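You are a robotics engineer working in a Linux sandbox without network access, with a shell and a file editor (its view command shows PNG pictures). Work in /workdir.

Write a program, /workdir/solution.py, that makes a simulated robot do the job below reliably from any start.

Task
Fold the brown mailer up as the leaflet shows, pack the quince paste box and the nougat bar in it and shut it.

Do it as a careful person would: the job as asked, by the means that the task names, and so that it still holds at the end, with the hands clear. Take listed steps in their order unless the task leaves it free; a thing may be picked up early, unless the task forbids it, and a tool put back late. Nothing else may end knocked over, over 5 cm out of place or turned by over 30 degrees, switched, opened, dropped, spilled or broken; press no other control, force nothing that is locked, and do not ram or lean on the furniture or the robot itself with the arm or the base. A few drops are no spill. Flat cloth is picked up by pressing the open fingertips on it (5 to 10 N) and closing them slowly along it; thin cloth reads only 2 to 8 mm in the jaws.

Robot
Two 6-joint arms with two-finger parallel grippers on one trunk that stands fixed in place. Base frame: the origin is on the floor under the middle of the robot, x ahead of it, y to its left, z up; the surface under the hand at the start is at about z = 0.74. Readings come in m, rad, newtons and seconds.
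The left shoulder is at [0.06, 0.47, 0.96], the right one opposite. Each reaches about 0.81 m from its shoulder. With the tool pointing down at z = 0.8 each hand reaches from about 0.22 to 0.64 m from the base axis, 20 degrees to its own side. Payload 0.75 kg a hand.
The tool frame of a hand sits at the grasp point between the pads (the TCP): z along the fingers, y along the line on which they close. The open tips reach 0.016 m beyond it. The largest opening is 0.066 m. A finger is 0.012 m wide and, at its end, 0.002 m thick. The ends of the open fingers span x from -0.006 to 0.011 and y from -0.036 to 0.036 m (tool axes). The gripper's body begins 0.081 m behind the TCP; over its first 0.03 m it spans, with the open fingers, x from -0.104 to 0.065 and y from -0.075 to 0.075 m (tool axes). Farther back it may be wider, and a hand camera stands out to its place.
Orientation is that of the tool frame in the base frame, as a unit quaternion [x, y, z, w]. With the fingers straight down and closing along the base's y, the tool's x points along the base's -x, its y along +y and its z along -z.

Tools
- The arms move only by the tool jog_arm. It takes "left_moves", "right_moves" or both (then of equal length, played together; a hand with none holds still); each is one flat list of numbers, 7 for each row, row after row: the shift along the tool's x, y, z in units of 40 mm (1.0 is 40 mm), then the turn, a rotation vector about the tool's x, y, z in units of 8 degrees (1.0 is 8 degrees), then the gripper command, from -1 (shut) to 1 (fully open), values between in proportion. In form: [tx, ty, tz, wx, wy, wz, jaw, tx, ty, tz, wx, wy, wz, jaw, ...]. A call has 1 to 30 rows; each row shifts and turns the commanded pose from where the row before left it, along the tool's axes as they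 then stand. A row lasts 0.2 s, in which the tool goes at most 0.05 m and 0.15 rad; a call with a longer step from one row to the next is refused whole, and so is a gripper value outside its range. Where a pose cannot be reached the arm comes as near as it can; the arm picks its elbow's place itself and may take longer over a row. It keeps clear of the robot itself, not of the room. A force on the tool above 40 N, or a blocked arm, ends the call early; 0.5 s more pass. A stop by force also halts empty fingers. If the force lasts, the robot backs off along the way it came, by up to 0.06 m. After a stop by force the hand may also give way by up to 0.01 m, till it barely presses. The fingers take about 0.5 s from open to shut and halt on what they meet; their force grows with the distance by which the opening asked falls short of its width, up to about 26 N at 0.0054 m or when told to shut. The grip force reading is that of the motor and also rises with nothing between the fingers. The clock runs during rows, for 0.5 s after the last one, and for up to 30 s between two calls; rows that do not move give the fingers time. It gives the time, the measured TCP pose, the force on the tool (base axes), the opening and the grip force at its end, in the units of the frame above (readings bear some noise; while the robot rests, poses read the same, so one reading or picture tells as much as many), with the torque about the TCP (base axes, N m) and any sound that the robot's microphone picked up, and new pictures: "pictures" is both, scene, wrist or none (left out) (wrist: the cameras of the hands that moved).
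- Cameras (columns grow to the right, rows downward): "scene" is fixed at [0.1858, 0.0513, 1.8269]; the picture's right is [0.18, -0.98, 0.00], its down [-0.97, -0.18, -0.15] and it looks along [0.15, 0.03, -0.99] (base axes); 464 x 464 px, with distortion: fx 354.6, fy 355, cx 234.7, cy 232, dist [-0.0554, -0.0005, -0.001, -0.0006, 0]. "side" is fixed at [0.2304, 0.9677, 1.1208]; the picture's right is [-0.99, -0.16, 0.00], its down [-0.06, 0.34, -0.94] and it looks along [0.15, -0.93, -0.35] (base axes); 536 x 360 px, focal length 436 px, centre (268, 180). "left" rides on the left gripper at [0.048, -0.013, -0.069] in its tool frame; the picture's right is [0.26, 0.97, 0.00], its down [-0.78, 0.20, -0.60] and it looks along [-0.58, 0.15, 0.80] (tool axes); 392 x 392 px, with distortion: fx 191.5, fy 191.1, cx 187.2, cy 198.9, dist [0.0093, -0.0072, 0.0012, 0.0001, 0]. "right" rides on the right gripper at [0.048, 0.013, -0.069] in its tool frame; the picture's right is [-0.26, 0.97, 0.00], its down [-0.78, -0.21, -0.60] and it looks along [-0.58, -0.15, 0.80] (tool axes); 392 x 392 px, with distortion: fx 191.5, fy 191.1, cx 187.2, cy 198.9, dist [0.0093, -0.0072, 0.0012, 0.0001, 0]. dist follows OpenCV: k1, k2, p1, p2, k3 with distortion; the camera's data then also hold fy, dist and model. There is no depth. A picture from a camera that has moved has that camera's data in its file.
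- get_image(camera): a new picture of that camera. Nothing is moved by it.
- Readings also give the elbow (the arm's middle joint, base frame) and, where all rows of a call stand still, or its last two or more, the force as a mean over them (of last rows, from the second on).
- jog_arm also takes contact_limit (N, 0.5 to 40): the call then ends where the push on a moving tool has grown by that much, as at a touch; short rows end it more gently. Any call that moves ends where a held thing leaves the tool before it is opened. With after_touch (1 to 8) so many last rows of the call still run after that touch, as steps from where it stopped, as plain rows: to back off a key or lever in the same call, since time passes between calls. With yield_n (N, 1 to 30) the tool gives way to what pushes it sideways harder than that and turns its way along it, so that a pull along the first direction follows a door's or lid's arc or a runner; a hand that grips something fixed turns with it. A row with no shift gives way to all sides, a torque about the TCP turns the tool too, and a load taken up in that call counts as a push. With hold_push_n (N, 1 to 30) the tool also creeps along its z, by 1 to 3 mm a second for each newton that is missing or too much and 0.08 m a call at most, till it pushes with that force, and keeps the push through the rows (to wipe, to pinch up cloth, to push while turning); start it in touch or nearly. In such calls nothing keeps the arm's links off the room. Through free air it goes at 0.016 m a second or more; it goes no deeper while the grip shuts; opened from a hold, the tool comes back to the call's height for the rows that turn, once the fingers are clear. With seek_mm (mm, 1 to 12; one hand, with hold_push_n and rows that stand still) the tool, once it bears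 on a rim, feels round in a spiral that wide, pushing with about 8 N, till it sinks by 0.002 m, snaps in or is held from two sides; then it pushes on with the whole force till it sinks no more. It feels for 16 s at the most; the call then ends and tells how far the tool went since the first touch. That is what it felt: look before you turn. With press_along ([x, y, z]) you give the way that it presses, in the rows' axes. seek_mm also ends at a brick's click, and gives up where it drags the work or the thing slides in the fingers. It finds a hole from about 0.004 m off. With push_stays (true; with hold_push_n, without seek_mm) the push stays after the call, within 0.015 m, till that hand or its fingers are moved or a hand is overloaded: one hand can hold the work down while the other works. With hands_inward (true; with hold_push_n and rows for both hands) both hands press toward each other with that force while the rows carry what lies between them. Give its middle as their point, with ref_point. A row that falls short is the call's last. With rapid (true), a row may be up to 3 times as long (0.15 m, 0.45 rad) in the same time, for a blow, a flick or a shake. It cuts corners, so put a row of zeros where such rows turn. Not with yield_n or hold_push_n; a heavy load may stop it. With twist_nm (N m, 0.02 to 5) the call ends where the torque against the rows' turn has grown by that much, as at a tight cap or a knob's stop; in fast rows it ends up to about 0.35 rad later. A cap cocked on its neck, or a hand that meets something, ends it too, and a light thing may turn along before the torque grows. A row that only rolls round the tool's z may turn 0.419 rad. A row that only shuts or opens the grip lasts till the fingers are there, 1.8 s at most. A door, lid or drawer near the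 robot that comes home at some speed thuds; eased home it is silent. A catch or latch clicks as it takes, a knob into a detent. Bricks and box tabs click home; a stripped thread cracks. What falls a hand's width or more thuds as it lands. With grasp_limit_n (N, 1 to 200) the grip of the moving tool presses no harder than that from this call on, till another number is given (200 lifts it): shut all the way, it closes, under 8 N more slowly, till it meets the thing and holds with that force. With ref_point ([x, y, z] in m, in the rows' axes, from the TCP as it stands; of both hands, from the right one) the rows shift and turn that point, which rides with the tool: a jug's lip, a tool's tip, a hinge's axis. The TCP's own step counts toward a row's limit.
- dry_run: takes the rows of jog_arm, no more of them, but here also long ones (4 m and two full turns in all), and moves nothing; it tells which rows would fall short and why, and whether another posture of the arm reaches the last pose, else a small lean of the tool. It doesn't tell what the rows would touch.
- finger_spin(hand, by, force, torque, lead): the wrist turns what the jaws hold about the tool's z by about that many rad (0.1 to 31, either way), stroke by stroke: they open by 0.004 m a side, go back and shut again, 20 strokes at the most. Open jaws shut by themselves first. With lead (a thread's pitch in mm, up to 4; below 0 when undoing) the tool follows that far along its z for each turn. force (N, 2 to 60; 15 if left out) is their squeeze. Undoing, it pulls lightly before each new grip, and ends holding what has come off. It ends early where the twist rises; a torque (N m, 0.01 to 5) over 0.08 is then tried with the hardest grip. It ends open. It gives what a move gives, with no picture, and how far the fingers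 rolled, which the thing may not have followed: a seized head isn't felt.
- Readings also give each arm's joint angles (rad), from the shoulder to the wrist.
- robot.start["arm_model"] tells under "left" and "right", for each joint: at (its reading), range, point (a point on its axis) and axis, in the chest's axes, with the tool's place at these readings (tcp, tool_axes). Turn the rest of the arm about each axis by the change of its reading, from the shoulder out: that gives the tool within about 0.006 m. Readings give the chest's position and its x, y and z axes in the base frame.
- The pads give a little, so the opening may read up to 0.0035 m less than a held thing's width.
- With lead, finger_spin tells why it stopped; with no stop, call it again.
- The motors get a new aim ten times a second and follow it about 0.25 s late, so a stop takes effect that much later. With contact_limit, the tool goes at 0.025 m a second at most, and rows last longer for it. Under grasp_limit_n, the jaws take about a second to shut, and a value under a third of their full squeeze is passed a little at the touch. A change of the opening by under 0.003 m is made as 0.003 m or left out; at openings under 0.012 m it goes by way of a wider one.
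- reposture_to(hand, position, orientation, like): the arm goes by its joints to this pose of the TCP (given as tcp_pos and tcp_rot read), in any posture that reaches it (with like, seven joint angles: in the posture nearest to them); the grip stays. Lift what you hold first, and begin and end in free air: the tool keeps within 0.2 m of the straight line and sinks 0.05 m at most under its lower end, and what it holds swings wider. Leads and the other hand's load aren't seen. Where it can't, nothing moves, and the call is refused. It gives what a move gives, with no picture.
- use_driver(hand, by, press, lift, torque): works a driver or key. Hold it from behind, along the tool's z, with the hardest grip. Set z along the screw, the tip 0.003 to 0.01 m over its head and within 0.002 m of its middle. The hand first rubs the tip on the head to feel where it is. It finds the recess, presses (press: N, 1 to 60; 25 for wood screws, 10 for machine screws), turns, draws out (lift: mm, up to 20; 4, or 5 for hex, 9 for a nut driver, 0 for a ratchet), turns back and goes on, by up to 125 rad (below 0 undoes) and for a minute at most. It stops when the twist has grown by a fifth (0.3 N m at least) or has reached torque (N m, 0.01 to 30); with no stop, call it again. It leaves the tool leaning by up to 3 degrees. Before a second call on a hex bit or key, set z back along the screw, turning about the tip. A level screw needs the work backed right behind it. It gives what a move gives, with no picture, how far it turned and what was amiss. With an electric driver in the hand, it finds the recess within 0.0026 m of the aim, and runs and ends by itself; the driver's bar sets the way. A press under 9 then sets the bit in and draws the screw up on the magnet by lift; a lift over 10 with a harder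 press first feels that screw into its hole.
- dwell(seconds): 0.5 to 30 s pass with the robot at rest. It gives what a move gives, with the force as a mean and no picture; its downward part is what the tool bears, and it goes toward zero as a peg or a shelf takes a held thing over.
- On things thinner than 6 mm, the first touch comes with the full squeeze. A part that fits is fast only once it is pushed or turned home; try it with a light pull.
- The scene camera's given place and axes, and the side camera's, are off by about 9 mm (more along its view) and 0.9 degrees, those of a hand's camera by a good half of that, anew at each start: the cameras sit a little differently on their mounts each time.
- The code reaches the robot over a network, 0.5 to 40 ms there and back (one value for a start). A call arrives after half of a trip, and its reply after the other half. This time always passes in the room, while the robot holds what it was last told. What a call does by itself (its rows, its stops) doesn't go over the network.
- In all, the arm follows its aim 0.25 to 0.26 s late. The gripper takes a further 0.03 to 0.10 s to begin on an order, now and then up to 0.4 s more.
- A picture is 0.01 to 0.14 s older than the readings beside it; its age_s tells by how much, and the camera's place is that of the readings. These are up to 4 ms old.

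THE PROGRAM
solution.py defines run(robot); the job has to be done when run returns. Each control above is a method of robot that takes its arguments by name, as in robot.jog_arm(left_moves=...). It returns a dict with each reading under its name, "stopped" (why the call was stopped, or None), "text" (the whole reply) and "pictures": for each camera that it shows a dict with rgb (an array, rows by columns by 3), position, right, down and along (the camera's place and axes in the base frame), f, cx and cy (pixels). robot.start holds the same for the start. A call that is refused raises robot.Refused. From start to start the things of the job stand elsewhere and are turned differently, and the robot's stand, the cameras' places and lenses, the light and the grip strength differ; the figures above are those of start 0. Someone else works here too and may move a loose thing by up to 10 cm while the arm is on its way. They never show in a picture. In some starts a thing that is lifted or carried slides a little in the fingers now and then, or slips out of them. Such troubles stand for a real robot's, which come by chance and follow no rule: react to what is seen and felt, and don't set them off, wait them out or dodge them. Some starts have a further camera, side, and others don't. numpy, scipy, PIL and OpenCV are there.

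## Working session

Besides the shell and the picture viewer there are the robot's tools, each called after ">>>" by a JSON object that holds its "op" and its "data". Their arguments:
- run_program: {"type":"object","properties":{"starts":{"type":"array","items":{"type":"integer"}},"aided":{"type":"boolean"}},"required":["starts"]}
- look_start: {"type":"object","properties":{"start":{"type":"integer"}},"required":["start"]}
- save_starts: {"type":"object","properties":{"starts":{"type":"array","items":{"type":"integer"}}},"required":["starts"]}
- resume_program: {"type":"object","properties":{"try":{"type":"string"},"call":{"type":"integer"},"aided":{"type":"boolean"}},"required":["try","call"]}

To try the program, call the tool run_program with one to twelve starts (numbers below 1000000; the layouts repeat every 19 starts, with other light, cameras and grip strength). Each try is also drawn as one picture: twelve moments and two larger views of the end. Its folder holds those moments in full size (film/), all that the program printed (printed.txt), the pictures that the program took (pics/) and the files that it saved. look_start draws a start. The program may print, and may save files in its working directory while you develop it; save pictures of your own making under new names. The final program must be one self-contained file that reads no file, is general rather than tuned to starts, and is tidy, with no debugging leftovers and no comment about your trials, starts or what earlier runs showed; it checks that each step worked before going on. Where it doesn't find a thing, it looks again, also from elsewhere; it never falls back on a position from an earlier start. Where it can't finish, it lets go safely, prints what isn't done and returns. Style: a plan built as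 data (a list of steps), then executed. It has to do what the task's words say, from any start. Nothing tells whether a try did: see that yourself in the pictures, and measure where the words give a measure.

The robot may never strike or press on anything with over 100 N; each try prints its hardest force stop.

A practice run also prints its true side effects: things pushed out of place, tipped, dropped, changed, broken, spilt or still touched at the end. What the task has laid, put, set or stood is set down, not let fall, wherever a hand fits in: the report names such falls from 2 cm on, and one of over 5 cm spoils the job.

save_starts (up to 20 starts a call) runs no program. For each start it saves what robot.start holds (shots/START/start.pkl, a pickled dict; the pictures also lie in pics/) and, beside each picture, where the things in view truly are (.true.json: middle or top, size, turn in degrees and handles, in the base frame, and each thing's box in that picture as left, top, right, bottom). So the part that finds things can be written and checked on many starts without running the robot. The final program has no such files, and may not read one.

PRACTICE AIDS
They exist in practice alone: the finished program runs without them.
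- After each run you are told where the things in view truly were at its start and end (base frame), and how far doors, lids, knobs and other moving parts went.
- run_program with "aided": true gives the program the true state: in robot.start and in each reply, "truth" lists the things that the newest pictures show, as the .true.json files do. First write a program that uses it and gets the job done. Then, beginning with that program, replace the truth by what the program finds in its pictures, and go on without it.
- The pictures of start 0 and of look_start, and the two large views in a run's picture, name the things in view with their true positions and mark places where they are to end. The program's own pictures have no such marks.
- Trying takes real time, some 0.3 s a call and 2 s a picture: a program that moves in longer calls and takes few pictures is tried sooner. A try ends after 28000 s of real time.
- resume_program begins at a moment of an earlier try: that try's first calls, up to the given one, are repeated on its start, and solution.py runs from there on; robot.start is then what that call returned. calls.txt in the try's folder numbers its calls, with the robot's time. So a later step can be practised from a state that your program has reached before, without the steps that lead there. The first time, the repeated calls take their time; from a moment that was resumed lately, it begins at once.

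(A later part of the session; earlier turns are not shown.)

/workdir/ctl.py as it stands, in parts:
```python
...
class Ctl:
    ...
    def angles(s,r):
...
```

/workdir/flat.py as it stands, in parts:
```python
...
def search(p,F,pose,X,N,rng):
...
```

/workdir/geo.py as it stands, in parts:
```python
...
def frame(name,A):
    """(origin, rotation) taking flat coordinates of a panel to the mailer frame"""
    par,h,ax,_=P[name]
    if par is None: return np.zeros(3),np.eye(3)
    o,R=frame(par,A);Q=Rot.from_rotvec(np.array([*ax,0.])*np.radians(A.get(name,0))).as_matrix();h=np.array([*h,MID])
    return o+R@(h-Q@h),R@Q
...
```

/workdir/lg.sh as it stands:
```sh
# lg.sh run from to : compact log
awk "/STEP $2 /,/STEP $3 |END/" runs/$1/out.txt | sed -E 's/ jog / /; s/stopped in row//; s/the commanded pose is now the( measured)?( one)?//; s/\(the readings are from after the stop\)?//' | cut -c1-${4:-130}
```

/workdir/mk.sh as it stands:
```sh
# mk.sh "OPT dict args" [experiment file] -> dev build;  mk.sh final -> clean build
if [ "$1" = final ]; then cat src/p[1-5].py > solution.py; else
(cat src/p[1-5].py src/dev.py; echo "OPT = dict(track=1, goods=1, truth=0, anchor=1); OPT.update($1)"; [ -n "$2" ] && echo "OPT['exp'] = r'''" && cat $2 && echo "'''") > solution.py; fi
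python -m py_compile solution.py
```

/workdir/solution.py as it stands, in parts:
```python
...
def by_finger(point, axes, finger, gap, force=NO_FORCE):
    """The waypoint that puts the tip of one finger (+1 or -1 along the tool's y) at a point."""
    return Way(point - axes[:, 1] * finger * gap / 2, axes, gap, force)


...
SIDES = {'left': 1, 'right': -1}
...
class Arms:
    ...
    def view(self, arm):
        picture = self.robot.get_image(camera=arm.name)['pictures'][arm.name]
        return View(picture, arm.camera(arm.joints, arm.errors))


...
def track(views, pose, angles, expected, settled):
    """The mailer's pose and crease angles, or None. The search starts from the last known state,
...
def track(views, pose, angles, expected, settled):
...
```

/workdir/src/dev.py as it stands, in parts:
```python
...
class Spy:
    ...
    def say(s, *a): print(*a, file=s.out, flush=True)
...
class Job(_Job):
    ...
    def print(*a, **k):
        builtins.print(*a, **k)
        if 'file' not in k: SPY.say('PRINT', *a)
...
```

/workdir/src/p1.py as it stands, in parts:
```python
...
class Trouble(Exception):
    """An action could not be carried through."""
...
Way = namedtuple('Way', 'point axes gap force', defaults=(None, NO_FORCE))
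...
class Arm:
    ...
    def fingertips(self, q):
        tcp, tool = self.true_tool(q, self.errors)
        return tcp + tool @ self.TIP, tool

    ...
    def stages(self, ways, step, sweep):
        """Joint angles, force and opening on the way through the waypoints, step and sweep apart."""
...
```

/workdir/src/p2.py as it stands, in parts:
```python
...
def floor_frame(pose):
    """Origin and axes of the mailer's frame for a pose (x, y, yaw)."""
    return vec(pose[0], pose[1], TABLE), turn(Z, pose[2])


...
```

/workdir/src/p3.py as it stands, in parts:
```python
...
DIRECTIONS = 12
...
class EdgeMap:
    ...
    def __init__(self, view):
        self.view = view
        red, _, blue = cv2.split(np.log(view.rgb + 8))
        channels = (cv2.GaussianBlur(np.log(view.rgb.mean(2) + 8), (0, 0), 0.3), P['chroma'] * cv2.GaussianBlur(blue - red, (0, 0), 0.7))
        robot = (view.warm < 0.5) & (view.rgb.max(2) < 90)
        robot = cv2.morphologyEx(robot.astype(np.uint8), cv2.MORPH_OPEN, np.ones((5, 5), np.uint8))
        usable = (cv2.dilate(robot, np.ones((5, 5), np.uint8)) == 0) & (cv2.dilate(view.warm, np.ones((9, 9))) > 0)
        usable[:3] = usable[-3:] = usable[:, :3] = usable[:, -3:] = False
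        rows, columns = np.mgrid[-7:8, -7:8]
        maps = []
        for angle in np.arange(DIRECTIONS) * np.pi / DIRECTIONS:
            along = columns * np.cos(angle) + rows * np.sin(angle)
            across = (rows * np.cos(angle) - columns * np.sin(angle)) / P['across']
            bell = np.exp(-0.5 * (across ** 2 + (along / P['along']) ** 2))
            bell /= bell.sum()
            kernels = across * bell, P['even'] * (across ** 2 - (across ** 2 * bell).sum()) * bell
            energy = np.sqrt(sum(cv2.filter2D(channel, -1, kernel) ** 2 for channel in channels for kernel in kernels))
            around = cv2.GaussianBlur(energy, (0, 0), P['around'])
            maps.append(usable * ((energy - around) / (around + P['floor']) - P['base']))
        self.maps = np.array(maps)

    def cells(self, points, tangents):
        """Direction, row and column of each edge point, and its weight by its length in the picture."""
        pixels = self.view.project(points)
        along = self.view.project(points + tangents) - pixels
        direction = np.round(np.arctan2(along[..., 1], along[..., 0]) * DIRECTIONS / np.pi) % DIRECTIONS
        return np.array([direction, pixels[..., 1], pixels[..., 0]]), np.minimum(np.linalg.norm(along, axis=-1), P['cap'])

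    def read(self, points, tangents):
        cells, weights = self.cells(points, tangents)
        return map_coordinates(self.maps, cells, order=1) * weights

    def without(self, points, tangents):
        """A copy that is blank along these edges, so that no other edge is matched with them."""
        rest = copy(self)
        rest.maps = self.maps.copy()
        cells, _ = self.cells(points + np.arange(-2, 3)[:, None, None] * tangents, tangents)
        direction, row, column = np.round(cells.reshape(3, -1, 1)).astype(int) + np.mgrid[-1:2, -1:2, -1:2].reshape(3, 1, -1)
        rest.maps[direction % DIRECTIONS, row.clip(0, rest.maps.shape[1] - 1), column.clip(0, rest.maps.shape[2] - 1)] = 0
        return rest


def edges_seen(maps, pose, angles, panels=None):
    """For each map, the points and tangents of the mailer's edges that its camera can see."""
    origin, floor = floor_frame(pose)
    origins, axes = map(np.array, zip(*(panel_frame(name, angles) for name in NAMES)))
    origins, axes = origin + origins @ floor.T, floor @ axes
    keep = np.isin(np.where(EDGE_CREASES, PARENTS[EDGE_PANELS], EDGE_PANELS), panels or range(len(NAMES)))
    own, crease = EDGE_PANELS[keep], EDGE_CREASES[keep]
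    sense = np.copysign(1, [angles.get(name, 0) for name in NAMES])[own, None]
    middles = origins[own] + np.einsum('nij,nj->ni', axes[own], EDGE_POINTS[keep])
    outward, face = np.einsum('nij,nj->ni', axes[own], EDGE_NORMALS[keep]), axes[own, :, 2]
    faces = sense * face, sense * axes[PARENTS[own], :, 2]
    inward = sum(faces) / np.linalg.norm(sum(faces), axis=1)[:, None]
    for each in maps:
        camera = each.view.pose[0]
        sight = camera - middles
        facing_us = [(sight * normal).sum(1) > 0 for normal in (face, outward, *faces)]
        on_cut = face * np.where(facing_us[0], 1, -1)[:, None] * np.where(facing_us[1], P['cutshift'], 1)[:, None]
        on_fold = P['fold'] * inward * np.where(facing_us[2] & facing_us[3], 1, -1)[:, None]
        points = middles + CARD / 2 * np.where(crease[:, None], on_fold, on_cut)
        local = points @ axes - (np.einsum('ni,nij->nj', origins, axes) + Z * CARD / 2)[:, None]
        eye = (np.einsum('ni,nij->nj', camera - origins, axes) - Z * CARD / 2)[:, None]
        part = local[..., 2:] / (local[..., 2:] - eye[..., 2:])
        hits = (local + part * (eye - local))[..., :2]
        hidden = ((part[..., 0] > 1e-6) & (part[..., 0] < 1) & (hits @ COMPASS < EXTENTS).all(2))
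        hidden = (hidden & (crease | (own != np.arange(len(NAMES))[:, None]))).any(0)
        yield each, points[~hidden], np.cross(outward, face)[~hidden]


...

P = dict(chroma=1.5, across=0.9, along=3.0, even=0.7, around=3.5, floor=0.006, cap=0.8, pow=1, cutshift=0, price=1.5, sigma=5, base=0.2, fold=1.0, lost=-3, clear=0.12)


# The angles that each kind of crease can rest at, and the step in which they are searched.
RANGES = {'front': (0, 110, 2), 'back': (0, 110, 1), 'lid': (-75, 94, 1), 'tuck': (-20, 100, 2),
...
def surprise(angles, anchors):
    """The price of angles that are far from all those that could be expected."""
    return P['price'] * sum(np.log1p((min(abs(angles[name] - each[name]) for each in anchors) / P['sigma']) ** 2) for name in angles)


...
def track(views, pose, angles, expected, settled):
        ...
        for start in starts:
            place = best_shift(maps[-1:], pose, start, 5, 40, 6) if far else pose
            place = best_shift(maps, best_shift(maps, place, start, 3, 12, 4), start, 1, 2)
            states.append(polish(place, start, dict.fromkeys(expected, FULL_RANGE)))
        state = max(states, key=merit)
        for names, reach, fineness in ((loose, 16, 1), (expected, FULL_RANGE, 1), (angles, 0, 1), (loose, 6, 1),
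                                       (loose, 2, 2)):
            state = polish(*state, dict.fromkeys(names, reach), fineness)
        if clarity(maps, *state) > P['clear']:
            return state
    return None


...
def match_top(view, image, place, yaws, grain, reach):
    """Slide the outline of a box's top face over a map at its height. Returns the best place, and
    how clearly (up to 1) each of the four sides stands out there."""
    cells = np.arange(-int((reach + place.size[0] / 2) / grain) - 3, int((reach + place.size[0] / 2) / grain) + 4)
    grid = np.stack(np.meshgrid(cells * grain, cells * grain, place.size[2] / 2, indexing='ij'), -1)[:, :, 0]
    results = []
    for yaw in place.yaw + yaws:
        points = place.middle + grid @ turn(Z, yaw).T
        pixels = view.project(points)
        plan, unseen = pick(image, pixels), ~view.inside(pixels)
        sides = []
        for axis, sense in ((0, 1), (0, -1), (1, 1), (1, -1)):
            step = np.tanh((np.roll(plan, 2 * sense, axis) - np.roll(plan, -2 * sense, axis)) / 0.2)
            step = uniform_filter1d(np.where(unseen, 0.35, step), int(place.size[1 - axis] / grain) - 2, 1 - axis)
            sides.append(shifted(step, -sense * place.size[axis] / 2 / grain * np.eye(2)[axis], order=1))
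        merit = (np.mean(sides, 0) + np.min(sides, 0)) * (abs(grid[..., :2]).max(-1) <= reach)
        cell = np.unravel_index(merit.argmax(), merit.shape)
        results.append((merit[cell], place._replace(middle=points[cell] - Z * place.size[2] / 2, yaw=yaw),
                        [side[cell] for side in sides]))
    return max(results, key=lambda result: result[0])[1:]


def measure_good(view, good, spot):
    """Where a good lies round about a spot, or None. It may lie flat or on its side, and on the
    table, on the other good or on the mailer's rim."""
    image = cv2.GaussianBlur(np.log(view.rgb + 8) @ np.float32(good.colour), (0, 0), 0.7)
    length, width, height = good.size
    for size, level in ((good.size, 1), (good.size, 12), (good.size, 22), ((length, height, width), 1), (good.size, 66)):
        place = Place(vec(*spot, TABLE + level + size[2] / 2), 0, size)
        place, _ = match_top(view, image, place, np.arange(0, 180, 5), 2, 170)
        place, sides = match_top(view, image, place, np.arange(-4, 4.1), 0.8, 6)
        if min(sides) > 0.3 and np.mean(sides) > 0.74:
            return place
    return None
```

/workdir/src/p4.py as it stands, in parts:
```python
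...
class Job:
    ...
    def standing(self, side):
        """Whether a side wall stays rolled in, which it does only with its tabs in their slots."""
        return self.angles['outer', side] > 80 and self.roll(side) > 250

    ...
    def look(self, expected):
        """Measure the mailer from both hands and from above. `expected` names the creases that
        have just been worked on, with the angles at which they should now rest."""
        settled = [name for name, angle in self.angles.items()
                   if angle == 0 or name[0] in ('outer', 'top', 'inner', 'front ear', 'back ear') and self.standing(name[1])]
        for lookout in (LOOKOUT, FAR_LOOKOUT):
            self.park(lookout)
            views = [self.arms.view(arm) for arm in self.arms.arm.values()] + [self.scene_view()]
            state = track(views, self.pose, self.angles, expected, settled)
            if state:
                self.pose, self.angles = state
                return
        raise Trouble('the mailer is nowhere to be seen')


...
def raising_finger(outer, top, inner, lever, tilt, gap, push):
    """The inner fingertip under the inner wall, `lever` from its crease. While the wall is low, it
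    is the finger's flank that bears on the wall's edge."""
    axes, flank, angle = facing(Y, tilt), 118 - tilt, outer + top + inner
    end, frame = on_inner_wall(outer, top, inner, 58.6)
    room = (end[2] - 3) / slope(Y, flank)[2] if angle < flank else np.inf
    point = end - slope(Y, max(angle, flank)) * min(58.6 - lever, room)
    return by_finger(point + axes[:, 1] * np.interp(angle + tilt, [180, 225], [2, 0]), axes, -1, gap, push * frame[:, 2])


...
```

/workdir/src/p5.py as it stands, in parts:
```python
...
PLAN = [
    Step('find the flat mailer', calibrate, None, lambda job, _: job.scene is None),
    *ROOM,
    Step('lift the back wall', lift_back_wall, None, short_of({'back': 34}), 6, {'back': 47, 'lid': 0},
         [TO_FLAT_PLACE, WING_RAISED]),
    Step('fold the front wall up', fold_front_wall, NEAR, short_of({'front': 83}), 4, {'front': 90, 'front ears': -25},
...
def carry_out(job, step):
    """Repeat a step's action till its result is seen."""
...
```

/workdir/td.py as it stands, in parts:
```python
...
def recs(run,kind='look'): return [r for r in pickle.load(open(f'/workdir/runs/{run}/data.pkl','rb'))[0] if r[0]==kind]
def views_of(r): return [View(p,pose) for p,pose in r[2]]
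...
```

```bash
cd /workdir && sh lg.sh 065_start33 8 9 150 | grep -v " rep " | tail -52 | cut -c1-130 | grep -vE "\| $" | head -40;  sh lg.sh 065_start26 5 6 150 | grep -E "SEEN|DIFF|B=" | cut -c1-130
```

```text
  320 896s L[2,156,61] e[2.5,-1.5,6.0] F7 w66 | tL=8 iL=57
  321 898s L[1,196,46] e[1.1,-1.0,2.0] F7 w66 | tL=-0 iL=26
SEEN [377. -11.  -1.] F=87 B=88 L=-47 feL=90 beL=90 iL=26 feR=88 beR=86 wR=11 10s
  339 941s L[2,205,28] e[1.9,-0.2,1.3] F5 w0 | oL=4 tL=3 iL=33
  340 943s L[1,189,50] e[0.6,-1.1,3.1] F4 w0 | oL=9 tL=7 iL=44
  341 945s L[0,167,69] e[-0.2,-1.5,1.7] F4 w0 | oL=20 tL=10 iL=52
  342 947s L[0,155,74] e[0.2,-1.8,-0.1] F2 w30 | oL=36
  343 949s L[-1,131,74] e[-0.7,-2.6,0.1] F7 w58 | oL=54
  344 951s L[-1,100,74] e[-0.8,-1.7,-2.1] F8 w58 | oL=70 iL=56
  345 953s L[-1,80,74] e[-1.3,-0.6,-1.4] F6 w59 dP[1, 2, 0] | oL=90 tL=6 feL=90 iL=42 beL=90
  346 955s L[0,87,70] e[-0.3,-0.6,-0.1] F3 w44 dP[1, 2, 0] | iL=37
  347 957s L[-1,93,67] e[-1.0,-0.3,0.2] F5 w26 dP[1, 2, 0] | tL=4 iL=34
  348 958s L[0,94,64] e[-0.2,-0.5,0.7] F8 w22 dP[1, 2, 0] | iL=32
  349 960s L[-1,92,65] e[-1.3,-0.7,1.0] F7 w23 dP[1, 2, 0] | tL=11 iL=39
  350 962s L[1,89,64] e[0.6,-1.1,1.5] F3 w18 | tL=38 feL=101 iL=51 beL=110
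  351 964s L[-1,86,61] e[-0.9,-0.8,2.1] F6 w20 | tL=62 feL=90 beL=90
  352 965s L[-2,87,43] e[-2.3,-0.2,-2.7] F9 w21 dP[1, 2, 0] | tL=98 iL=54
  354 977s L[-2,85,39] e[-1.5,-0.8,1.1] F10 w21 dP[1, 2, 0] | iL=57
  355 979s L[2,85,33] e[1.7,-1.9,6.7] F10 w22 dP[1, 2, 0] | tL=100 iL=60
  358 985s L[0,90,23] e[0.4,0.4,0.3] F15 w8 dP[1, 2, 0] | tL=70 iL=110
  359 986s L[1,90,22] e[0.9,0.1,10.4] F26 w9 HEARD click, click dP[1, 2, 0] | tL=80 iL=101
  367 1002s L[-1,87,67] e[-1.3,-0.6,1.2] F9 w60 dP[1, 2, 0] | tL=91 iL=89
SEEN [376.5  -8.   -1. ] F=88 B=88 L=-48 feL=90 beL=90 oL=90 tL=90 iL=87 feR=88 beR=86 wR=11 19s
STEP 9 roll a side wall in call 375 t=1012
SEEN [376.   16.   -0.3] F=91 B=40 T=5 feL=-32 wL=11 feR=-28 9s
DIFF [-0.4 -0.1  0. ] T=5/0
  190 479s L[84,65,99] e[-4.7,-1.0,-2.7] F9 w2 | B=112 L=-73
  191 481s R[-9,-5,85] e[0.7,-0.2,3.0] F4 w66 dP[-7, 0, 0] | B=108 L=-71
  193 485s L[41,64,98] e[-8.9,-1.9,-7.6] F8 w2 dP[-8, 0, 0] | B=135 L=-80
  194 487s L[24,64,99] e[-2.3,-1.9,1.3] F16 w2 dP[-8, 0, 0] | beL=-8 B=141 L=-74
  195 488s L[8,65,86] e[-3.6,-0.6,-2.8] F24 w2 dP[-9, 0, 0] | beL=-18 B=146 L=-70
  196 501s dwe dP[-9, 0, 0] | beL=-42 B=152 L=-76
  197 504s L[100,65,109] e[0.0,-0.7,-2.4] F6 w2 dP[7, -4, 1] | beL=-21 B=84 L=-42
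SEEN [383.   12.    1.5] F=91 B=82 L=-38 T=4 feL=-32 beL=-20 wL=11 feR=-28 beR=-24 24s
  212 554s L[78,65,94] e[-9.9,-1.1,-7.9] F8 w2 dP[2, 2, -1] | B=122 L=-84
  215 560s L[40,66,93] e[-10.4,-0.0,-12.6] F7 w2 dP[-3, 3, -1] | B=144 L=-87
  216 562s L[24,66,95] e[-2.2,0.4,-3.5] F11 w2 dP[-3, 3, -1] | beL=-30 B=149 L=-80
  217 563s L[11,67,86] e[-0.4,0.9,-2.8] F23 w3 dP[-3, 3, -1] | beL=-40 B=152 L=-75
  218 576s dwe dP[-3, 3, -1] | beL=-78 B=162 L=-84
  219 579s L[99,66,109] e[-0.9,-0.5,-2.3] F8 w2 dP[9, -1, 1] | beL=-44 B=93 L=-49
SEEN [393.  11.   3.] F=90 B=92 L=-48 T=4 feL=-32 beL=-45 wL=11 feR=-30 beR=-47 26s
```

```bash
cd /workdir && for d in runs/06[345]_*; do awk '/^STEP [0-9]+ (pack|make)/{on=1} /^STEP [0-9]+ (fold|lift)/{on=0} on&&/STOP|HEARD|PRINT/{print FILENAME": "$0}' $d/out.txt | cut -c1-200; done; grep -h -E "HEARD" runs/06[345]_*/out.txt | sed -E 's/.*HEARD ([a-z, ]*).*/\1/' | sort | uniq -c; sh lg.sh 065_start34 14 15 150 | grep -v " rep " | sed -n 9,50p | cut -c1-170
```

```text
runs/063_start22/out.txt: PRINT pack the nougat bar: the nougat bar is not in the fingers
runs/065_start34/out.txt: PRINT pack the quince paste box: the quince paste box is no longer there
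     23 click, click 
     25 click, click d
SEEN [363.   21.   -2.8] F=91 B=90 L=-48 T=-3 feL=90 beL=89 wL=100 oL=91 tL=88 iL=89 feR=87 beR=89 wR=98 oR=90 tR=94 iR=92 5s
  493 1319s R[58,-558,201] e[-0.1,-1.0,1.5] F6 w66 | 
GOOD qui (array([ 358.9, -479.8,  749. ]), -169.0) (array([ 358.7, -478.2,  750.5]), 11, (110, 46, 19))
  495 1322s R[20,-500,139] e[0.2,-1.6,-1.7] F5 w66 | 
GOOD qui (array([ 358.9, -479.8,  749. ]), -169.0) (array([ 357.7, -477.2,  750.5]), 10, (110, 46, 19))
  497 1324s R[18,-498,60] e[-0.7,0.2,-0.3] F3 w66 | 
GOOD qui (array([ 377.9, -524.8,  749. ]), -177.0) (array([ 369.1, -502.4,  750.5]), 8, (110, 46, 19))
  499 1326s R[31,-523,60] e[0.0,-0.1,-0.2] F5 w66 | 
GOOD qui (array([ 395.8, -567.8,  749. ]), 179.0) None
PRINT pack the quince paste box: the quince paste box is no longer there
  501 1333s L[43,216,218] e[-2.4,1.0,3.2] F2 w66 | 
  502 1334s L[43,216,218] e[-2.4,1.0,3.2] F2 w66 | 
  503 1336s R[32,-524,180] e[1.1,-1.2,-0.6] F4 w66 | 
  504 1337s R[32,-524,189] e[0.7,-1.2,-0.5] F3 w66 | 
  505 1340s L[51,215,215] e[0.8,-0.4,-0.2] F5 w66 R[50,-215,216] e[0.1,-0.1,0.9] F5 w66 | 
SEEN [363.5  21.5  -3. ] F=90 B=90 L=-48 T=-3 feL=90 beL=89 wL=100 oL=91 tL=88 iL=89 feR=87 beR=89 wR=99 oR=90 tR=94 iR=92 6s
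  511 1350s R[71,-581,203] e[-0.4,-0.0,3.0] F6 w66 | 
GOOD qui (array([ 395.8, -567.8,  749. ]), 179.0) (array([ 395. , -565.2,  750.5]), -2, (110, 46, 19))
  513 1352s R[61,-583,141] e[-1.1,0.9,0.2] F6 w66 | 
GOOD qui (array([ 395.8, -567.8,  749. ]), 179.0) (array([ 394.2, -565.2,  750.5]), -1, (110, 46, 19))
  515 1355s R[60,-584,60] e[-1.7,0.8,-0.3] F3 w66 | 
GOOD qui (array([ 395.8, -567.8,  749. ]), 179.0) (array([ 394.2, -565.2,  750.5]), -1, (110, 46, 19))
  517 1356s R[60,-584,54] e[-1.2,0.4,-1.4] F2 w66 | 
  518 1358s R[61,-584,10] e[-0.6,0.4,-0.5] F3 w66 | 
  519 1360s R[60,-584,8] e[-1.3,0.8,-2.2] F9 w45 | 
  520 1362s R[61,-584,109] e[-0.1,0.5,-1.2] F5 w45 | 
  521 1368s R[-5,-81,109] e[-5.3,-80.7,5.6] F7 w45 | 
  522 1370s R[-1,1,102] e[-0.8,0.5,-1.8] F10 w45 | 
  523 1372s R[23,0,20] e[0.6,0.2,-1.7] F10 w45 | 
  524 1374s R[22,0,20] e[0.2,0.0,-1.8] F1 w52 dP[4, 1, 0] | 
  525 1375s R[-3,1,118] e[0.9,0.8,0.3] F3 w52 dP[4, 1, 0] | 
  526 1380s R[61,-58,199] e[1.1,0.4,-1.1] F10 w66 dP[4, 1, 0] | 
GOOD qui (array([388.3,  20.2, 752. ]), -93.0) (array([387.5,  21.8, 750.5]), 87, (110, 46, 19))
  528 1385s L[52,214,215] e[1.7,-0.5,0.4] F4 w66 R[50,-215,214] e[0.2,0.5,-1.1] F7 w66 dP[4, 1, 0] | 
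SEEN [366.5  20.5  -2.8] F=90 B=90 L=-48 T=-4 feL=90 beL=89 wL=100 oL=91 tL=88 iL=89 feR=87 beR=89 wR=98 oR=90 tR=94 iR=92 7s
STEP 15 pack the nougat bar call 533 t=1387
```

```bash
cd /workdir && cat > mv2.py <<'E'
import re,glob,sys,numpy as np
for d in sorted(sum([glob.glob(f'runs/{r}*') for r in sys.argv[1:]],[])):
    last={};ev=[];step=None;dp=np.zeros(3)
    for l in open(d+'/out.txt'):
        if l.startswith('STEP'): step=l.split()[1]
        m=re.match(r'GOOD (\w+) \(array\(\[([^\]]*)\]',l)
        if m:
            p=np.array(eval(m[2]))
            if m[1] in last and 8<np.linalg.norm(p-last[m[1]])<200: ev.append((step,m[1],np.round(p-last[m[1]]).astype(int).tolist()))
            last[m[1]]=p
        m=re.search(r'dP(\[[^\]]*\])',l)
        if l.startswith('  ') and l.split()[0].isdigit():
            q=np.array(eval(m[1])) if m else np.zeros(3)
            if abs(q).max()>25 and abs(dp).max()<=25 and step not in('0','3','4'): ev.append((step,'M',q.tolist()))
            dp=q
    if ev: print(d[5:],ev)
E
python mv2.py 063 064 065 | cut -c1-220
```

```text
063_start15 [('2', 'nou', [1, 38, 0]), ('12', 'M', [-8, 31, 0])]
063_start17 [('1', 'qui', [0, -105, 0])]
063_start18 [('1', 'qui', [-1, -82, 0])]
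063_start19 [('1', 'qui', [-1, -39, 0])]
063_start20 [('1', 'qui', [0, -82, 0])]
063_start21 [('12', 'M', [-9, 32, -1])]
063_start22 [('13', 'nou', [-40, 90, 0])]
064_start23 [('1', 'qui', [1, -46, 0]), ('12', 'M', [0, -31, 0]), ('12', 'M', [2, -62, 10]), ('12', 'M', [20, -59, 9])]
064_start24 [('2', 'nou', [-2, 41, 0]), ('12', 'M', [-4, -27, 0]), ('13', 'M', [-7, 71, -2]), ('13', 'qui', [-49, 41, 0]), ('13', 'qui', [-20, 17, 0])]
064_start26 [('12', 'M', [2, 27, 0]), ('12', 'M', [-3, 59, -10]), ('12', 'M', [1, 46, -4]), ('12', 'M', [9, 53, -9])]
064_start27 [('13', 'M', [-10, 28, -1])]
064_start28 [('13', 'M', [-7, 35, -3])]
064_start29 [('1', 'qui', [2, -50, 0])]
065_start23 [('1', 'qui', [2, -44, 0])]
065_start30 [('1', 'qui', [-1, -100, 0]), ('14', 'qui', [20, 60, 0])]
065_start32 [('14', 'M', [-13, 33, 3])]
065_start34 [('2', 'nou', [1, 39, 0]), ('14', 'M', [-5, 27, 0]), ('14', 'qui', [19, -45, 0]), ('14', 'qui', [18, -43, 0])]
```

```bash
cd /workdir && python - <<'E'
p=open('src/p3.py').read()
def rep(a,b):
    global p
    assert p.count(a)==1,(a,p.count(a))
    p=p.replace(a,b)
rep('''        channels = (cv2.GaussianBlur(np.log(view.rgb.mean(2) + 8), (0, 0), 0.3), P['chroma'] * cv2.GaussianBlur(blue - red, (0, 0), 0.7))
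''','''        channels = (cv2.GaussianBlur(np.log(view.rgb.mean(2) + 8), (0, 0), 0.3),
                    1.5 * cv2.GaussianBlur(blue - red, (0, 0), 0.7))
''')
rep("/ P['across']","/ 0.9");rep("/ P['along']","/ 3");rep("P['even']","0.7");rep("P['around']","3.5")
rep("P['floor']","0.006");rep("P['base']","0.2")
rep('''        return np.array([direction, pixels[..., 1], pixels[..., 0]]), np.minimum(np.linalg.norm(along, axis=-1), P['cap'])
''','''        return np.array([direction, pixels[..., 1], pixels[..., 0]]), np.minimum(np.linalg.norm(along, axis=-1), 0.8)
''')
rep('''        direction, row, column = np.round(cells.reshape(3, -1, 1)).astype(int) + np.mgrid[-1:2, -1:2, -1:2].reshape(3, 1, -1)
        rest.maps[direction % DIRECTIONS, row.clip(0, rest.maps.shape[1] - 1), column.clip(0, rest.maps.shape[2] - 1)] = 0
''','''        neighbours, (_, height, width) = np.mgrid[-1:2, -1:2, -1:2].reshape(3, 1, -1), self.maps.shape
        direction, row, column = np.round(cells.reshape(3, -1, 1)).astype(int) + neighbours
        rest.maps[direction % DIRECTIONS, row.clip(0, height - 1), column.clip(0, width - 1)] = 0
''')
rep("np.where(facing_us[1], P['cutshift'], 1)[:, None]","~facing_us[1][:, None]")
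rep("P['fold'] * inward","inward")
rep('''P = dict(chroma=1.5, across=0.9, along=3.0, even=0.7, around=3.5, floor=0.006, cap=0.8, pow=1, cutshift=0, price=1.5, sigma=5, base=0.2, fold=1.0, lost=-3, clear=0.12)


''','')
rep('''    return P['price'] * sum(np.log1p((min(abs(angles[name] - each[name]) for each in anchors) / P['sigma']) ** 2) for name in angles)
''','''    return 1.5 * sum(np.log1p((min(abs(angles[name] - each[name]) for each in anchors) / 5) ** 2) for name in angles)
''')
rep("P['clear']","0.12")
rep('''    cells = np.arange(-int((reach + place.size[0] / 2) / grain) - 3, int((reach + place.size[0] / 2) / grain) + 4)
    grid = np.stack(np.meshgrid(cells * grain, cells * grain, place.size[2] / 2, indexing='ij'), -1)[:, :, 0]
''','''    count = int((reach + place.size[0] / 2) / grain) + 3
    line = np.arange(-count, count + 1) * grain
    grid = np.stack(np.meshgrid(line, line, place.size[2] / 2, indexing='ij'), -1)[:, :, 0]
''')
rep('''    for size, level in ((good.size, 1), (good.size, 12), (good.size, 22), ((length, height, width), 1), (good.size, 66)):
''','''    flat, on_side = good.size, (length, height, width)
    for size, level in ((flat, 1), (flat, 12), (flat, 22), (on_side, 1), (flat, 66)):
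''')
open('src/p3.py','w').write(p)
p=open('src/p4.py').read()
rep('''        settled = [name for name, angle in self.angles.items()
                   if angle == 0 or name[0] in ('outer', 'top', 'inner', 'front ear', 'back ear') and self.standing(name[1])]
''','''        locked = [(name, side) for name in ('outer', 'top', 'inner', 'front ear', 'back ear')
                  for side in SIDES.values() if self.standing(side)]
        settled = locked + [name for name, angle in self.angles.items() if angle == 0]
''')
open('src/p4.py','w').write(p)
E
awk 'length>120{print FILENAME":"FNR": "length}' src/p[1-5].py; python -m pyflakes --version; sh mk.sh final; python -m pyflakes solution.py; cat t5.py | head -30
```

```text
src/p4.py:439: 121
"""t5.py runs [P overrides] : tracker against truth"""
exec(open('td.py').read()); cv2.setNumThreads(1)
import os,multiprocessing as mp
if len(sys.argv)>2: P.update(eval(f'dict({sys.argv[2]})'))
def one(a):
    run,i,r=a; _,step,raw,pose,A,exp,true,est=r; t=time.process_time()
    fixed=[(n,s) for s in(1,-1) if A['outer',s]>85 and A['top',s]>85 for n in('outer','top','inner','front ear','back ear')]
    fixed+=[k for k,v in A.items() if abs(v)<1.5]; A={k:(0 if abs(v)<1.5 else v) for k,v in A.items()}
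    if any(k[0]=='inner' and v==23 for k,v in exp.items()): exp={k:v for k,v in exp.items() if k[0]=='inner'}
    p,B=track(views_of(r),pose,A,exp,fixed) or (true[0]+99,A)
    return run,i,step[0],p-true[0],{k:(B[k],true[1][k]) for k in B},time.process_time()-t
jobs=[(run,i,r) for run in sys.argv[1].split(',') for i,r in enumerate(recs(run)) if r[6] and r[1][0] in eval(os.environ.get('ST','range(99)'))]
res=mp.Pool(2).map(one,jobs,1); E={}
for run,i,st,dp,d,t in res:
    bad=[f'{short(k)}={a:.0f}/{b:.0f}' for k,(a,b) in d.items() if abs(a-b)>(3.5 if short(k)[0] not in 'tiwfbT' else 7)]
    if bad or abs(dp[:2]).max()>2.4 or abs(dp[2])>1.2: print(run,i,f's{st}',dp,*bad)
    for k,(a,b) in d.items():
        if abs(b)>3: E.setdefault(short(k).rstrip('LR') or 'L',[]).append(a-b)
D=np.array([r[3] for r in res]);print(len(res),'pose mean',D.mean(0),'sd',D.std(0),'t',np.mean([r[5] for r in res]).round(1),max(r[5] for r in res).__round__(1))
print(*[f'{k} {np.median(v):.1f}±{1.48*np.median(abs(np.array(v)-np.median(v))):.1f}' for k,v in E.items()],sep='  ')
python3.13: No module named pyflakes
python3.13: No module named pyflakes
```

```bash
cd /workdir && sed -n 439p src/p4.py; python - <<'E'
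p=open('src/p4.py').read()
a='''    return by_finger(point + axes[:, 1] * np.interp(angle + tilt, [180, 225], [2, 0]), axes, -1, gap, push * frame[:, 2])
'''
assert a in p
p=p.replace(a,'''    point = point + axes[:, 1] * np.interp(angle + tilt, [180, 225], [2, 0])
    return by_finger(point, axes, -1, gap, push * frame[:, 2])
''')
open('src/p4.py','w').write(p)
E
sh mk.sh final; cat > unused.py <<'E'
import ast,re,collections
s=open('solution.py').read();t=ast.parse(s)
loads=collections.Counter(n.id for n in ast.walk(t) if isinstance(n,ast.Name) and isinstance(n.ctx,ast.Load))
attrs=collections.Counter(n.attr for n in ast.walk(t) if isinstance(n,ast.Attribute) and isinstance(n.ctx,ast.Load))
for n in ast.walk(t):
    if isinstance(n,(ast.FunctionDef,ast.ClassDef)) and not loads[n.name] and not attrs[n.name] and n.name not in('run','__init__'): print('def',n.name)
    if isinstance(n,ast.alias) and not loads[n.asname or n.name]: print('import',n.name)
    if isinstance(n,ast.Attribute) and isinstance(n.ctx,ast.Store) and not attrs[n.attr]: print('attr',n.attr)
    if isinstance(n,ast.FunctionDef):
        L={x.id for x in ast.walk(n) if isinstance(x,ast.Name) and isinstance(x.ctx,ast.Load)}
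        for x in ast.walk(n):
            if isinstance(x,ast.Name) and isinstance(x.ctx,ast.Store) and x.id not in L and x.id!='_': print('local',n.name,x.id)
            if isinstance(x,ast.arg) and x.arg not in L and x.arg not in('_','self'): print('arg',n.name,x.arg)
for n in t.body:
    if isinstance(n,ast.Assign):
        for x in ast.walk(n):
            if isinstance(x,ast.Name) and isinstance(x.ctx,ast.Store) and not loads[x.id]: print('global',x.id)
print(len(s.splitlines()),max(map(len,s.splitlines())))
E
python unused.py; cat td.py; export OMP_NUM_THREADS=1; cat > reg.py <<'E'
exec(open('td.py').read())
for r in recs('065_start33')[3::6]:
    _,step,raw,pose,A,exp,true,est=r
    st=lambda s:A['outer',s]>80 and sum(A[n,s] for n in('outer','top','inner'))>250
    fixed=[(n,s) for s in(1,-1) if st(s) for n in('outer','top','inner','front ear','back ear')]+[k for k,v in A.items() if v==0]
    p,B=track(views_of(r),pose,A,exp,fixed);print(step[0],abs(p-est[0]).max(),max(abs(B[k]-est[1][k]) for k in B))
E
python reg.py
```

```text
    return by_finger(point + axes[:, 1] * np.interp(angle + tilt, [180, 225], [2, 0]), axes, -1, gap, push * frame[:, 2])
1725 120
"""tracker data"""
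import pickle,glob,sys,time
exec(''.join(open(f'/workdir/src/p{i}.py').read() for i in range(1,6)))
np.set_printoptions(precision=1,suppress=True,linewidth=200)
def short(k): return k[0].upper() if isinstance(k, str) else ''.join(w[0] for w in k[0].split()) + 'LR'[k[1] < 0]
def show(A): return ' '.join(f'{short(k)}={v:.0f}' for k, v in A.items() if abs(v) > 1.5)
def recs(run,kind='look'): return [r for r in pickle.load(open(f'/workdir/runs/{run}/data.pkl','rb'))[0] if r[0]==kind]
def views_of(r): return [View(p,pose) for p,pose in r[2]]
def up(v,s): return cv2.resize(np.clip(v.rgb,0,255).astype(np.uint8)[...,::-1],None,fx=s,fy=s,interpolation=cv2.INTER_CUBIC)
def crop(v,pose,im,s,size):
    c=(v.project(vec(pose[0]+30,pose[1],790))+.5)*s;x,y=np.clip(c-size/2,0,np.array(im.shape[1::-1])-size).astype(int);return im[y:y+size,x:x+size]
def overlay(r,pose,A,S=(1.6,1.6,3.4),size=520,bg=None):
    M=[EdgeMap(v) for v in views_of(r)];out=[]
    for (m,p,t),s in zip(edges_seen(M,pose,A),S):
        im=up(m.view,s) if not bg else cv2.cvtColor(cv2.resize(np.clip(m.maps.max(0)*110,0,255).astype(np.uint8),None,fx=s,fy=s),cv2.COLOR_GRAY2BGR)
        for q in (m.view.project(p)+.5)*s-.5: cv2.circle(im,tuple(np.round(q*8).astype(int).tolist()),7,(0,0,255),-1,cv2.LINE_AA,3)
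        out.append(crop(m.view,pose,im,s,size))
    return np.hstack(out)
def plot(xs,curves,mark,title,W=375,H=200):
    im=np.full((H,W,3),255,np.uint8);lo,hi=min(map(min,curves)),max(map(max,curves));X_=lambda x:(x-xs[0])/(xs[-1]-xs[0])*(W-10)+5
    for c,col in zip(curves,((255,0,0),(0,0,255),(0,150,0),(0,0,0))): cv2.polylines(im,[np.c_[X_(xs),H-5-(np.array(c)-lo)/(hi-lo+1e-9)*(H-25)].astype(np.int32)],False,col,1,cv2.LINE_AA)
    cv2.line(im,(int(X_(mark)),0),(int(X_(mark)),H),(150,150,150));cv2.putText(im,f'{title} {lo:.0f}..{hi:.0f}',(4,14),0,.45,(0,0,0));return im
2 0.0 0.0
4 0.0 0.0
8 0.0 0.0
11 0.0 0.0
16 0.0 0.0
```

```bash
cd /workdir && grep -E "^STEP 1[4-7]" runs/065_start33/out.txt; cat > e_drop.py <<'E'
_move = job.arms.move
D = []
def move(ways, step=30, sweep=7.5, resumes=3, **o):
    arm = next(iter(ways))
    if resumes == 0 and 'grasp_limit_n' not in o and arm.width > 15 and arm.gap == 0 and D:
        st = arm.stages(ways[arm], min(step, 8), sweep); origin, frame = floor_frame(job.pose)
        for i, (q, f, g) in enumerate(st):
            p = (arm.fingertips(q)[0] - origin) @ frame
            if D[0](p):
                D.pop(0); SPY.say('DROP', p)
                _move({arm: [Way(*arm.fingertips(s[0])) for s in st[i % 3:i + 1:3]]}, step=50, sweep=10)
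                _move({arm: [Way(*arm.goal, arm.width + 5)] * 3 + [Way(*arm.goal, 0)] * 4})
                raise Trouble('the held thing left the tool')
    return _move(ways, step, sweep, resumes, **o)
job.arms.move = move
try:
    D[:] = DROPS[0]; carry_out(job, PLAN[14])
    D[:] = DROPS[1]; carry_out(job, PLAN[15])
    for k in MORE: carry_out(job, PLAN[k])
except Trouble as t: print('FAILED', t)
E
(echo "DROPS=[[lambda p:p[2]>90, lambda p:abs(p[1])<200, lambda p:abs(p[1])<100],[lambda p:abs(p[1])<260, lambda p:abs(p[1])<50]]; MORE=()"; cat e_drop.py) > e1.py; sh mk.sh "track=1,goods=1,truth=0,resume=('065_start33',14)" e1.py
```

```text
STEP 14 pack the quince paste box call 498 t=1362
STEP 15 pack the nougat bar call 531 t=1434
STEP 16 fold the tuck flap call 553 t=1476
STEP 17 shut the lid call 577 t=1546
```

>>> {"op": "resume_program", "data": {"try": "065_start33", "call": 498, "aided": true}}

```text
start 33: the program ran to its end; ended at 1521 s after 95 calls; force stops 0; side effects: quince paste box was let fall 5 cm into its place; picture: runs/066_start33/film.png
truly, at the start (base frame, m): brown mailer middle [0.298, -0.08, 0.741], turned -90.0 degrees; quince paste box middle [0.308, -0.459, 0.749], turned 47.0 degrees; brown mailer inside top [0.302, -0.08, 0.743], turned -90.0 degrees; nougat bar middle [0.355, 0.318, 0.749], turned 179.0 degrees; brown mailer left outer wall middle [0.298, 0.045, 0.741], turned to -0.0 degrees (shut 90.0, open 0.0); brown mailer left wall top middle [0.298, 0.08, 0.741], turned to 0.0 degrees (shut 90.0, open 0.0); brown mailer right inner wall middle [0.298, -0.274, 0.741], turned to 0.0 degrees (shut 90.0, open 0.0); brown mailer right wall top middle [0.298, -0.24, 0.741], turned to 0.0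 degrees (shut 90.0, open 0.0); brown mailer left front ear middle [0.211, 0.035, 0.741], turned to -0.0 degrees (shut 90.0, open 0.0); brown mailer left inner wall middle [0.298, 0.114, 0.741], turned to 0.0 degrees (shut 90.0, open 0.0); brown mailer right outer wall middle [0.298, -0.205, 0.741], turned to -0.0 degrees (shut 90.0, open 0.0); brown mailer left back ear middle [0.385, 0.035, 0.741], turned to 0.0 degrees (shut 90.0, open 0.0); brown mailer right back ear middle [0.385, -0.195, 0.741], turned to 0.0 degrees (shut 90.0, open 0.0); brown mailer front wall middle [0.21, -0.08, 0.741], turned to 0.0 degrees (shut 90.0, open 0.0); brown mailer right front ear middle [0.211, -0.195, 0.741], turned to -0.0 degrees (shut 90.0, open 0.0); brown mailer back wall middle [0.386, -0.08, 0.741], turned to -0.0 degrees (shut 90.0, open 0.0)
truly, at the end (base frame, m): brown mailer middle [0.358, 0.026, 0.741], turned -92.0 degrees; quince paste box middle [0.36, -0.11, 0.783], turned 88.0 degrees; brown mailer inside top [0.362, 0.025, 0.743], turned -92.0 degrees; nougat bar middle [0.355, 0.318, 0.749], turned 179.0 degrees; brown mailer left lid wing middle [0.444, 0.1, 0.858], turned to 99.3 degrees (shut 90.0, open 0.0); brown mailer right lid wing middle [0.437, -0.057, 0.858], turned to 95.9 degrees (shut 90.0, open 0.0); brown mailer left wall top middle [0.361, 0.116, 0.805], turned to 90.3 degrees (shut 90.0, open 0.0); brown mailer right wall top middle [0.354, -0.065, 0.804], turned to 90.4 degrees (shut 90.0, open 0.0); brown mailer left back ear middle [0.393, 0.114, 0.772], turned to 89.5 degrees (shut 90.0, open 0.0); brown mailer left outer wall middle [0.361, 0.119, 0.773], turned to 89.6 degrees (shut 90.0, open 0.0); brown mailer right back ear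 middle [0.386, -0.066, 0.772], turned to 89.5 degrees (shut 90.0, open 0.0); brown mailer right outer wall middle [0.354, -0.068, 0.773], turned to 89.6 degrees (shut 90.0, open 0.0); brown mailer left inner wall middle [0.361, 0.112, 0.773], turned to 89.1 degrees (shut 90.0, open 0.0); brown mailer right inner wall middle [0.354, -0.061, 0.773], turned to 88.9 degrees (shut 90.0, open 0.0); brown mailer left front ear middle [0.33, 0.117, 0.772], turned to 89.5 degrees (shut 90.0, open 0.0); brown mailer right front ear middle [0.322, -0.063, 0.772], turned to 89.5 degrees (shut 90.0, open 0.0)
truly, parts that move: brown mailer left outer wall turns from 90 (shut) to 0 (open) degrees: -0 at the start, -0.1 to 90.9 on the way, 89.6 at the end; brown mailer left wall top turns from 90 (shut) to 0 (open) degrees: 0 at the start, -0.2 to 99.7 on the way, 90.3 at the end; brown mailer right inner wall turns from 90 (shut) to 0 (open) degrees: 0 at the start, 0 to 110.4 on the way, 88.9 at the end; brown mailer right wall top turns from 90 (shut) to 0 (open) degrees: 0 at the start, -0.2 to 100 on the way, 90.4 at the end; brown mailer left front ear turns from 90 (shut) to 0 (open) degrees: -0 at the start, -33.7 to 144 on the way, 89.5 at the end; brown mailer left inner wall turns from 90 (shut) to 0 (open) degrees: 0 at the start, -0.1 to 109.6 on the way, 89.1 at the end; brown mailer right outer wall turns from 90 (shut) to 0 (open) degrees: -0 at the start, -0.1 to 90.5 on the way, 89.6 at the end; brown mailer left back ear turns from 90 (shut) to 0 (open) degrees: 0 at the start, -44.2 to 147.5 on the way, 89.5 at the end
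pack the quince paste box: the held thing left the tool
pack the quince paste box: the held thing left the tool
pack the quince paste box: the held thing left the tool
pack the quince paste box: the quince paste box is no longer there
FAILED 4 attempts to pack the quince paste box have failed
```

```bash
cd /workdir; grep -vE " rep " runs/066_start33/out.txt | grep -E "GOOD|DROP|PRINT|HEARD" | sed -E 's/array//g; s/ +/ /g' | cut -c1-150; ls runs/066_start33/pics | tail -12
```

```text
GOOD qui (([ 312.5, -458.7, 749. ]), 47.0) (([ 310.6, -456.9, 750.5]), 47, (110, 46, 19))
GOOD qui (([ 312.5, -458.7, 749. ]), 47.0) (([ 310.6, -456.9, 750.5]), 47, (110, 46, 19))
GOOD qui (([ 312.5, -458.7, 749. ]), 47.0) (([ 310.6, -456.9, 750.5]), 47, (110, 46, 19))
DROP [ -28.6 -480.7 94.7]
 520 1404s jog R[-29,-479,99] e[-0.6,1.3,4.4] F4 w0 HEARD thud | 
PRINT pack the quince paste box: the held thing left the tool
GOOD qui (([ 311.5, -455.7, 749. ]), 47.0) (([ 310.6, -454.1, 750.5]), 47, (110, 46, 19))
GOOD qui (([ 311.5, -455.7, 749. ]), 47.0) (([ 310. , -453.5, 750.5]), 47, (110, 46, 19))
GOOD qui (([ 311.5, -455.7, 749. ]), 47.0) (([ 310. , -453.5, 750.5]), 47, (110, 46, 19))
DROP [ -12.4 -199.6 114.4]
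 543 1444s jog R[-12,-200,115] e[0.1,-0.3,0.6] F5 w0 HEARD thud | 
PRINT pack the quince paste box: the held thing left the tool
GOOD qui (([ 344.3, -180.8, 749. ]), 83.0) (([ 343.1, -180. , 750.5]), 82, (110, 46, 19))
GOOD qui (([ 344.3, -180.8, 749. ]), 83.0) (([ 343.2, -179.2, 750.5]), 82, (110, 46, 19))
GOOD qui (([ 344.3, -180.8, 749. ]), 83.0) (([ 342.4, -179.1, 750.5]), 82, (110, 46, 19))
DROP [ -5.8 -93.3 110.3]
PRINT pack the quince paste box: the held thing left the tool
GOOD qui (([ 365.5, -109.8, 783. ]), 88.0) (([366.8, -99.3, 750.5]), 87, (110, 46, 19))
GOOD qui (([ 365.5, -109.8, 783. ]), 88.0) (([365.1, -99.6, 761.5]), 87, (110, 46, 19))
GOOD qui (([ 365.5, -109.8, 783. ]), 88.0) None
PRINT pack the quince paste box: the quince paste box is no longer there
PRINT FAILED 4 attempts to pack the quince paste box have failed
631_right.json
631_right.png
633_right.json
633_right.png
635_right.json
635_right.png
643_left.json
643_left.png
644_right.json
644_right.png
645_scene.json
645_scene.png
```

View /workdir/runs/066_start33/film.png

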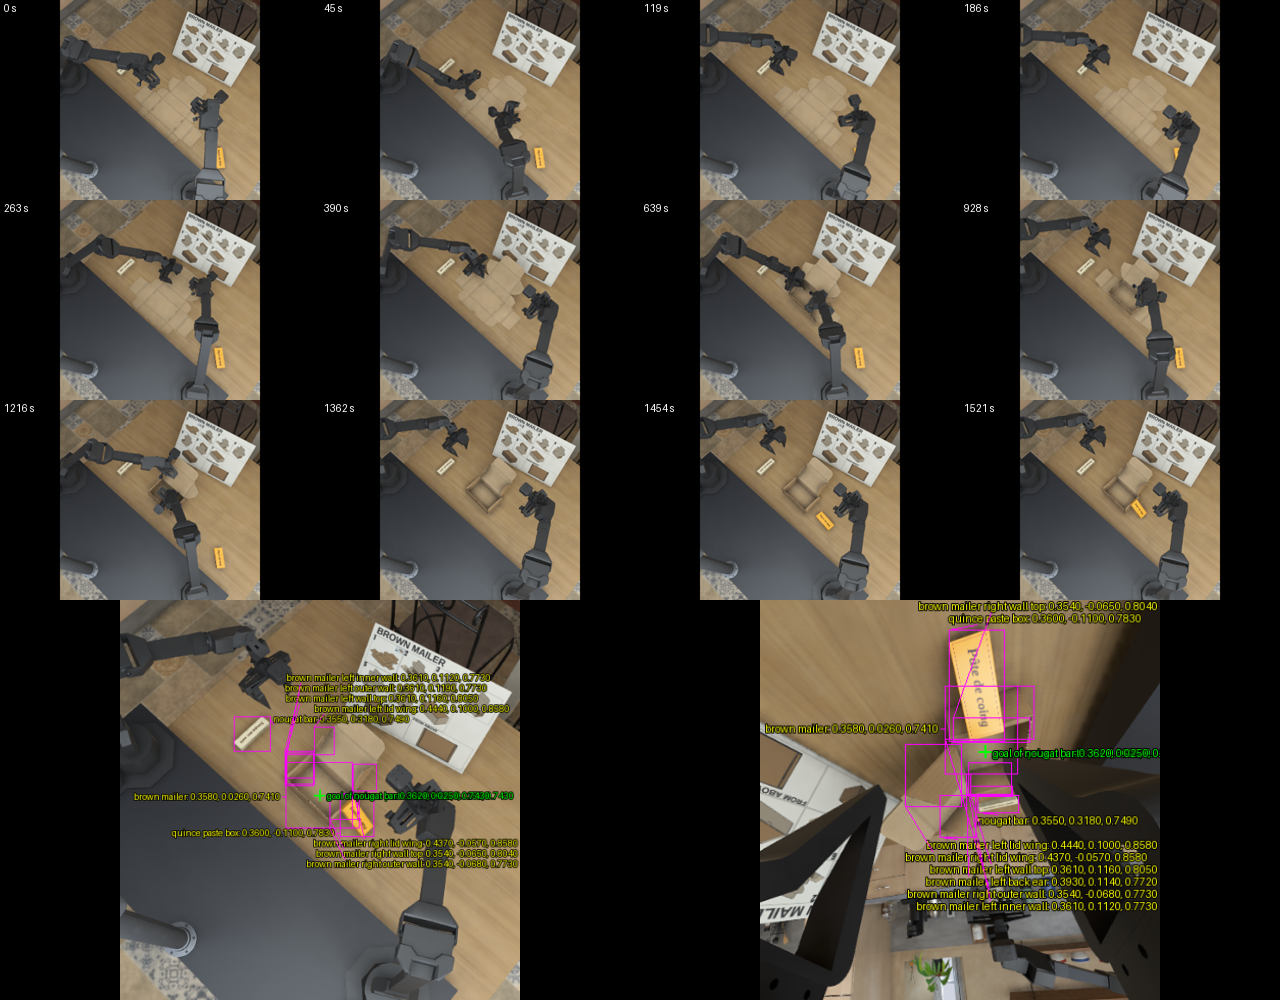

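```bash
cd /workdir && sh mk.sh final && cp solution.py good_067.py && cp -r src src_bak067
```

```text
(no output)
```

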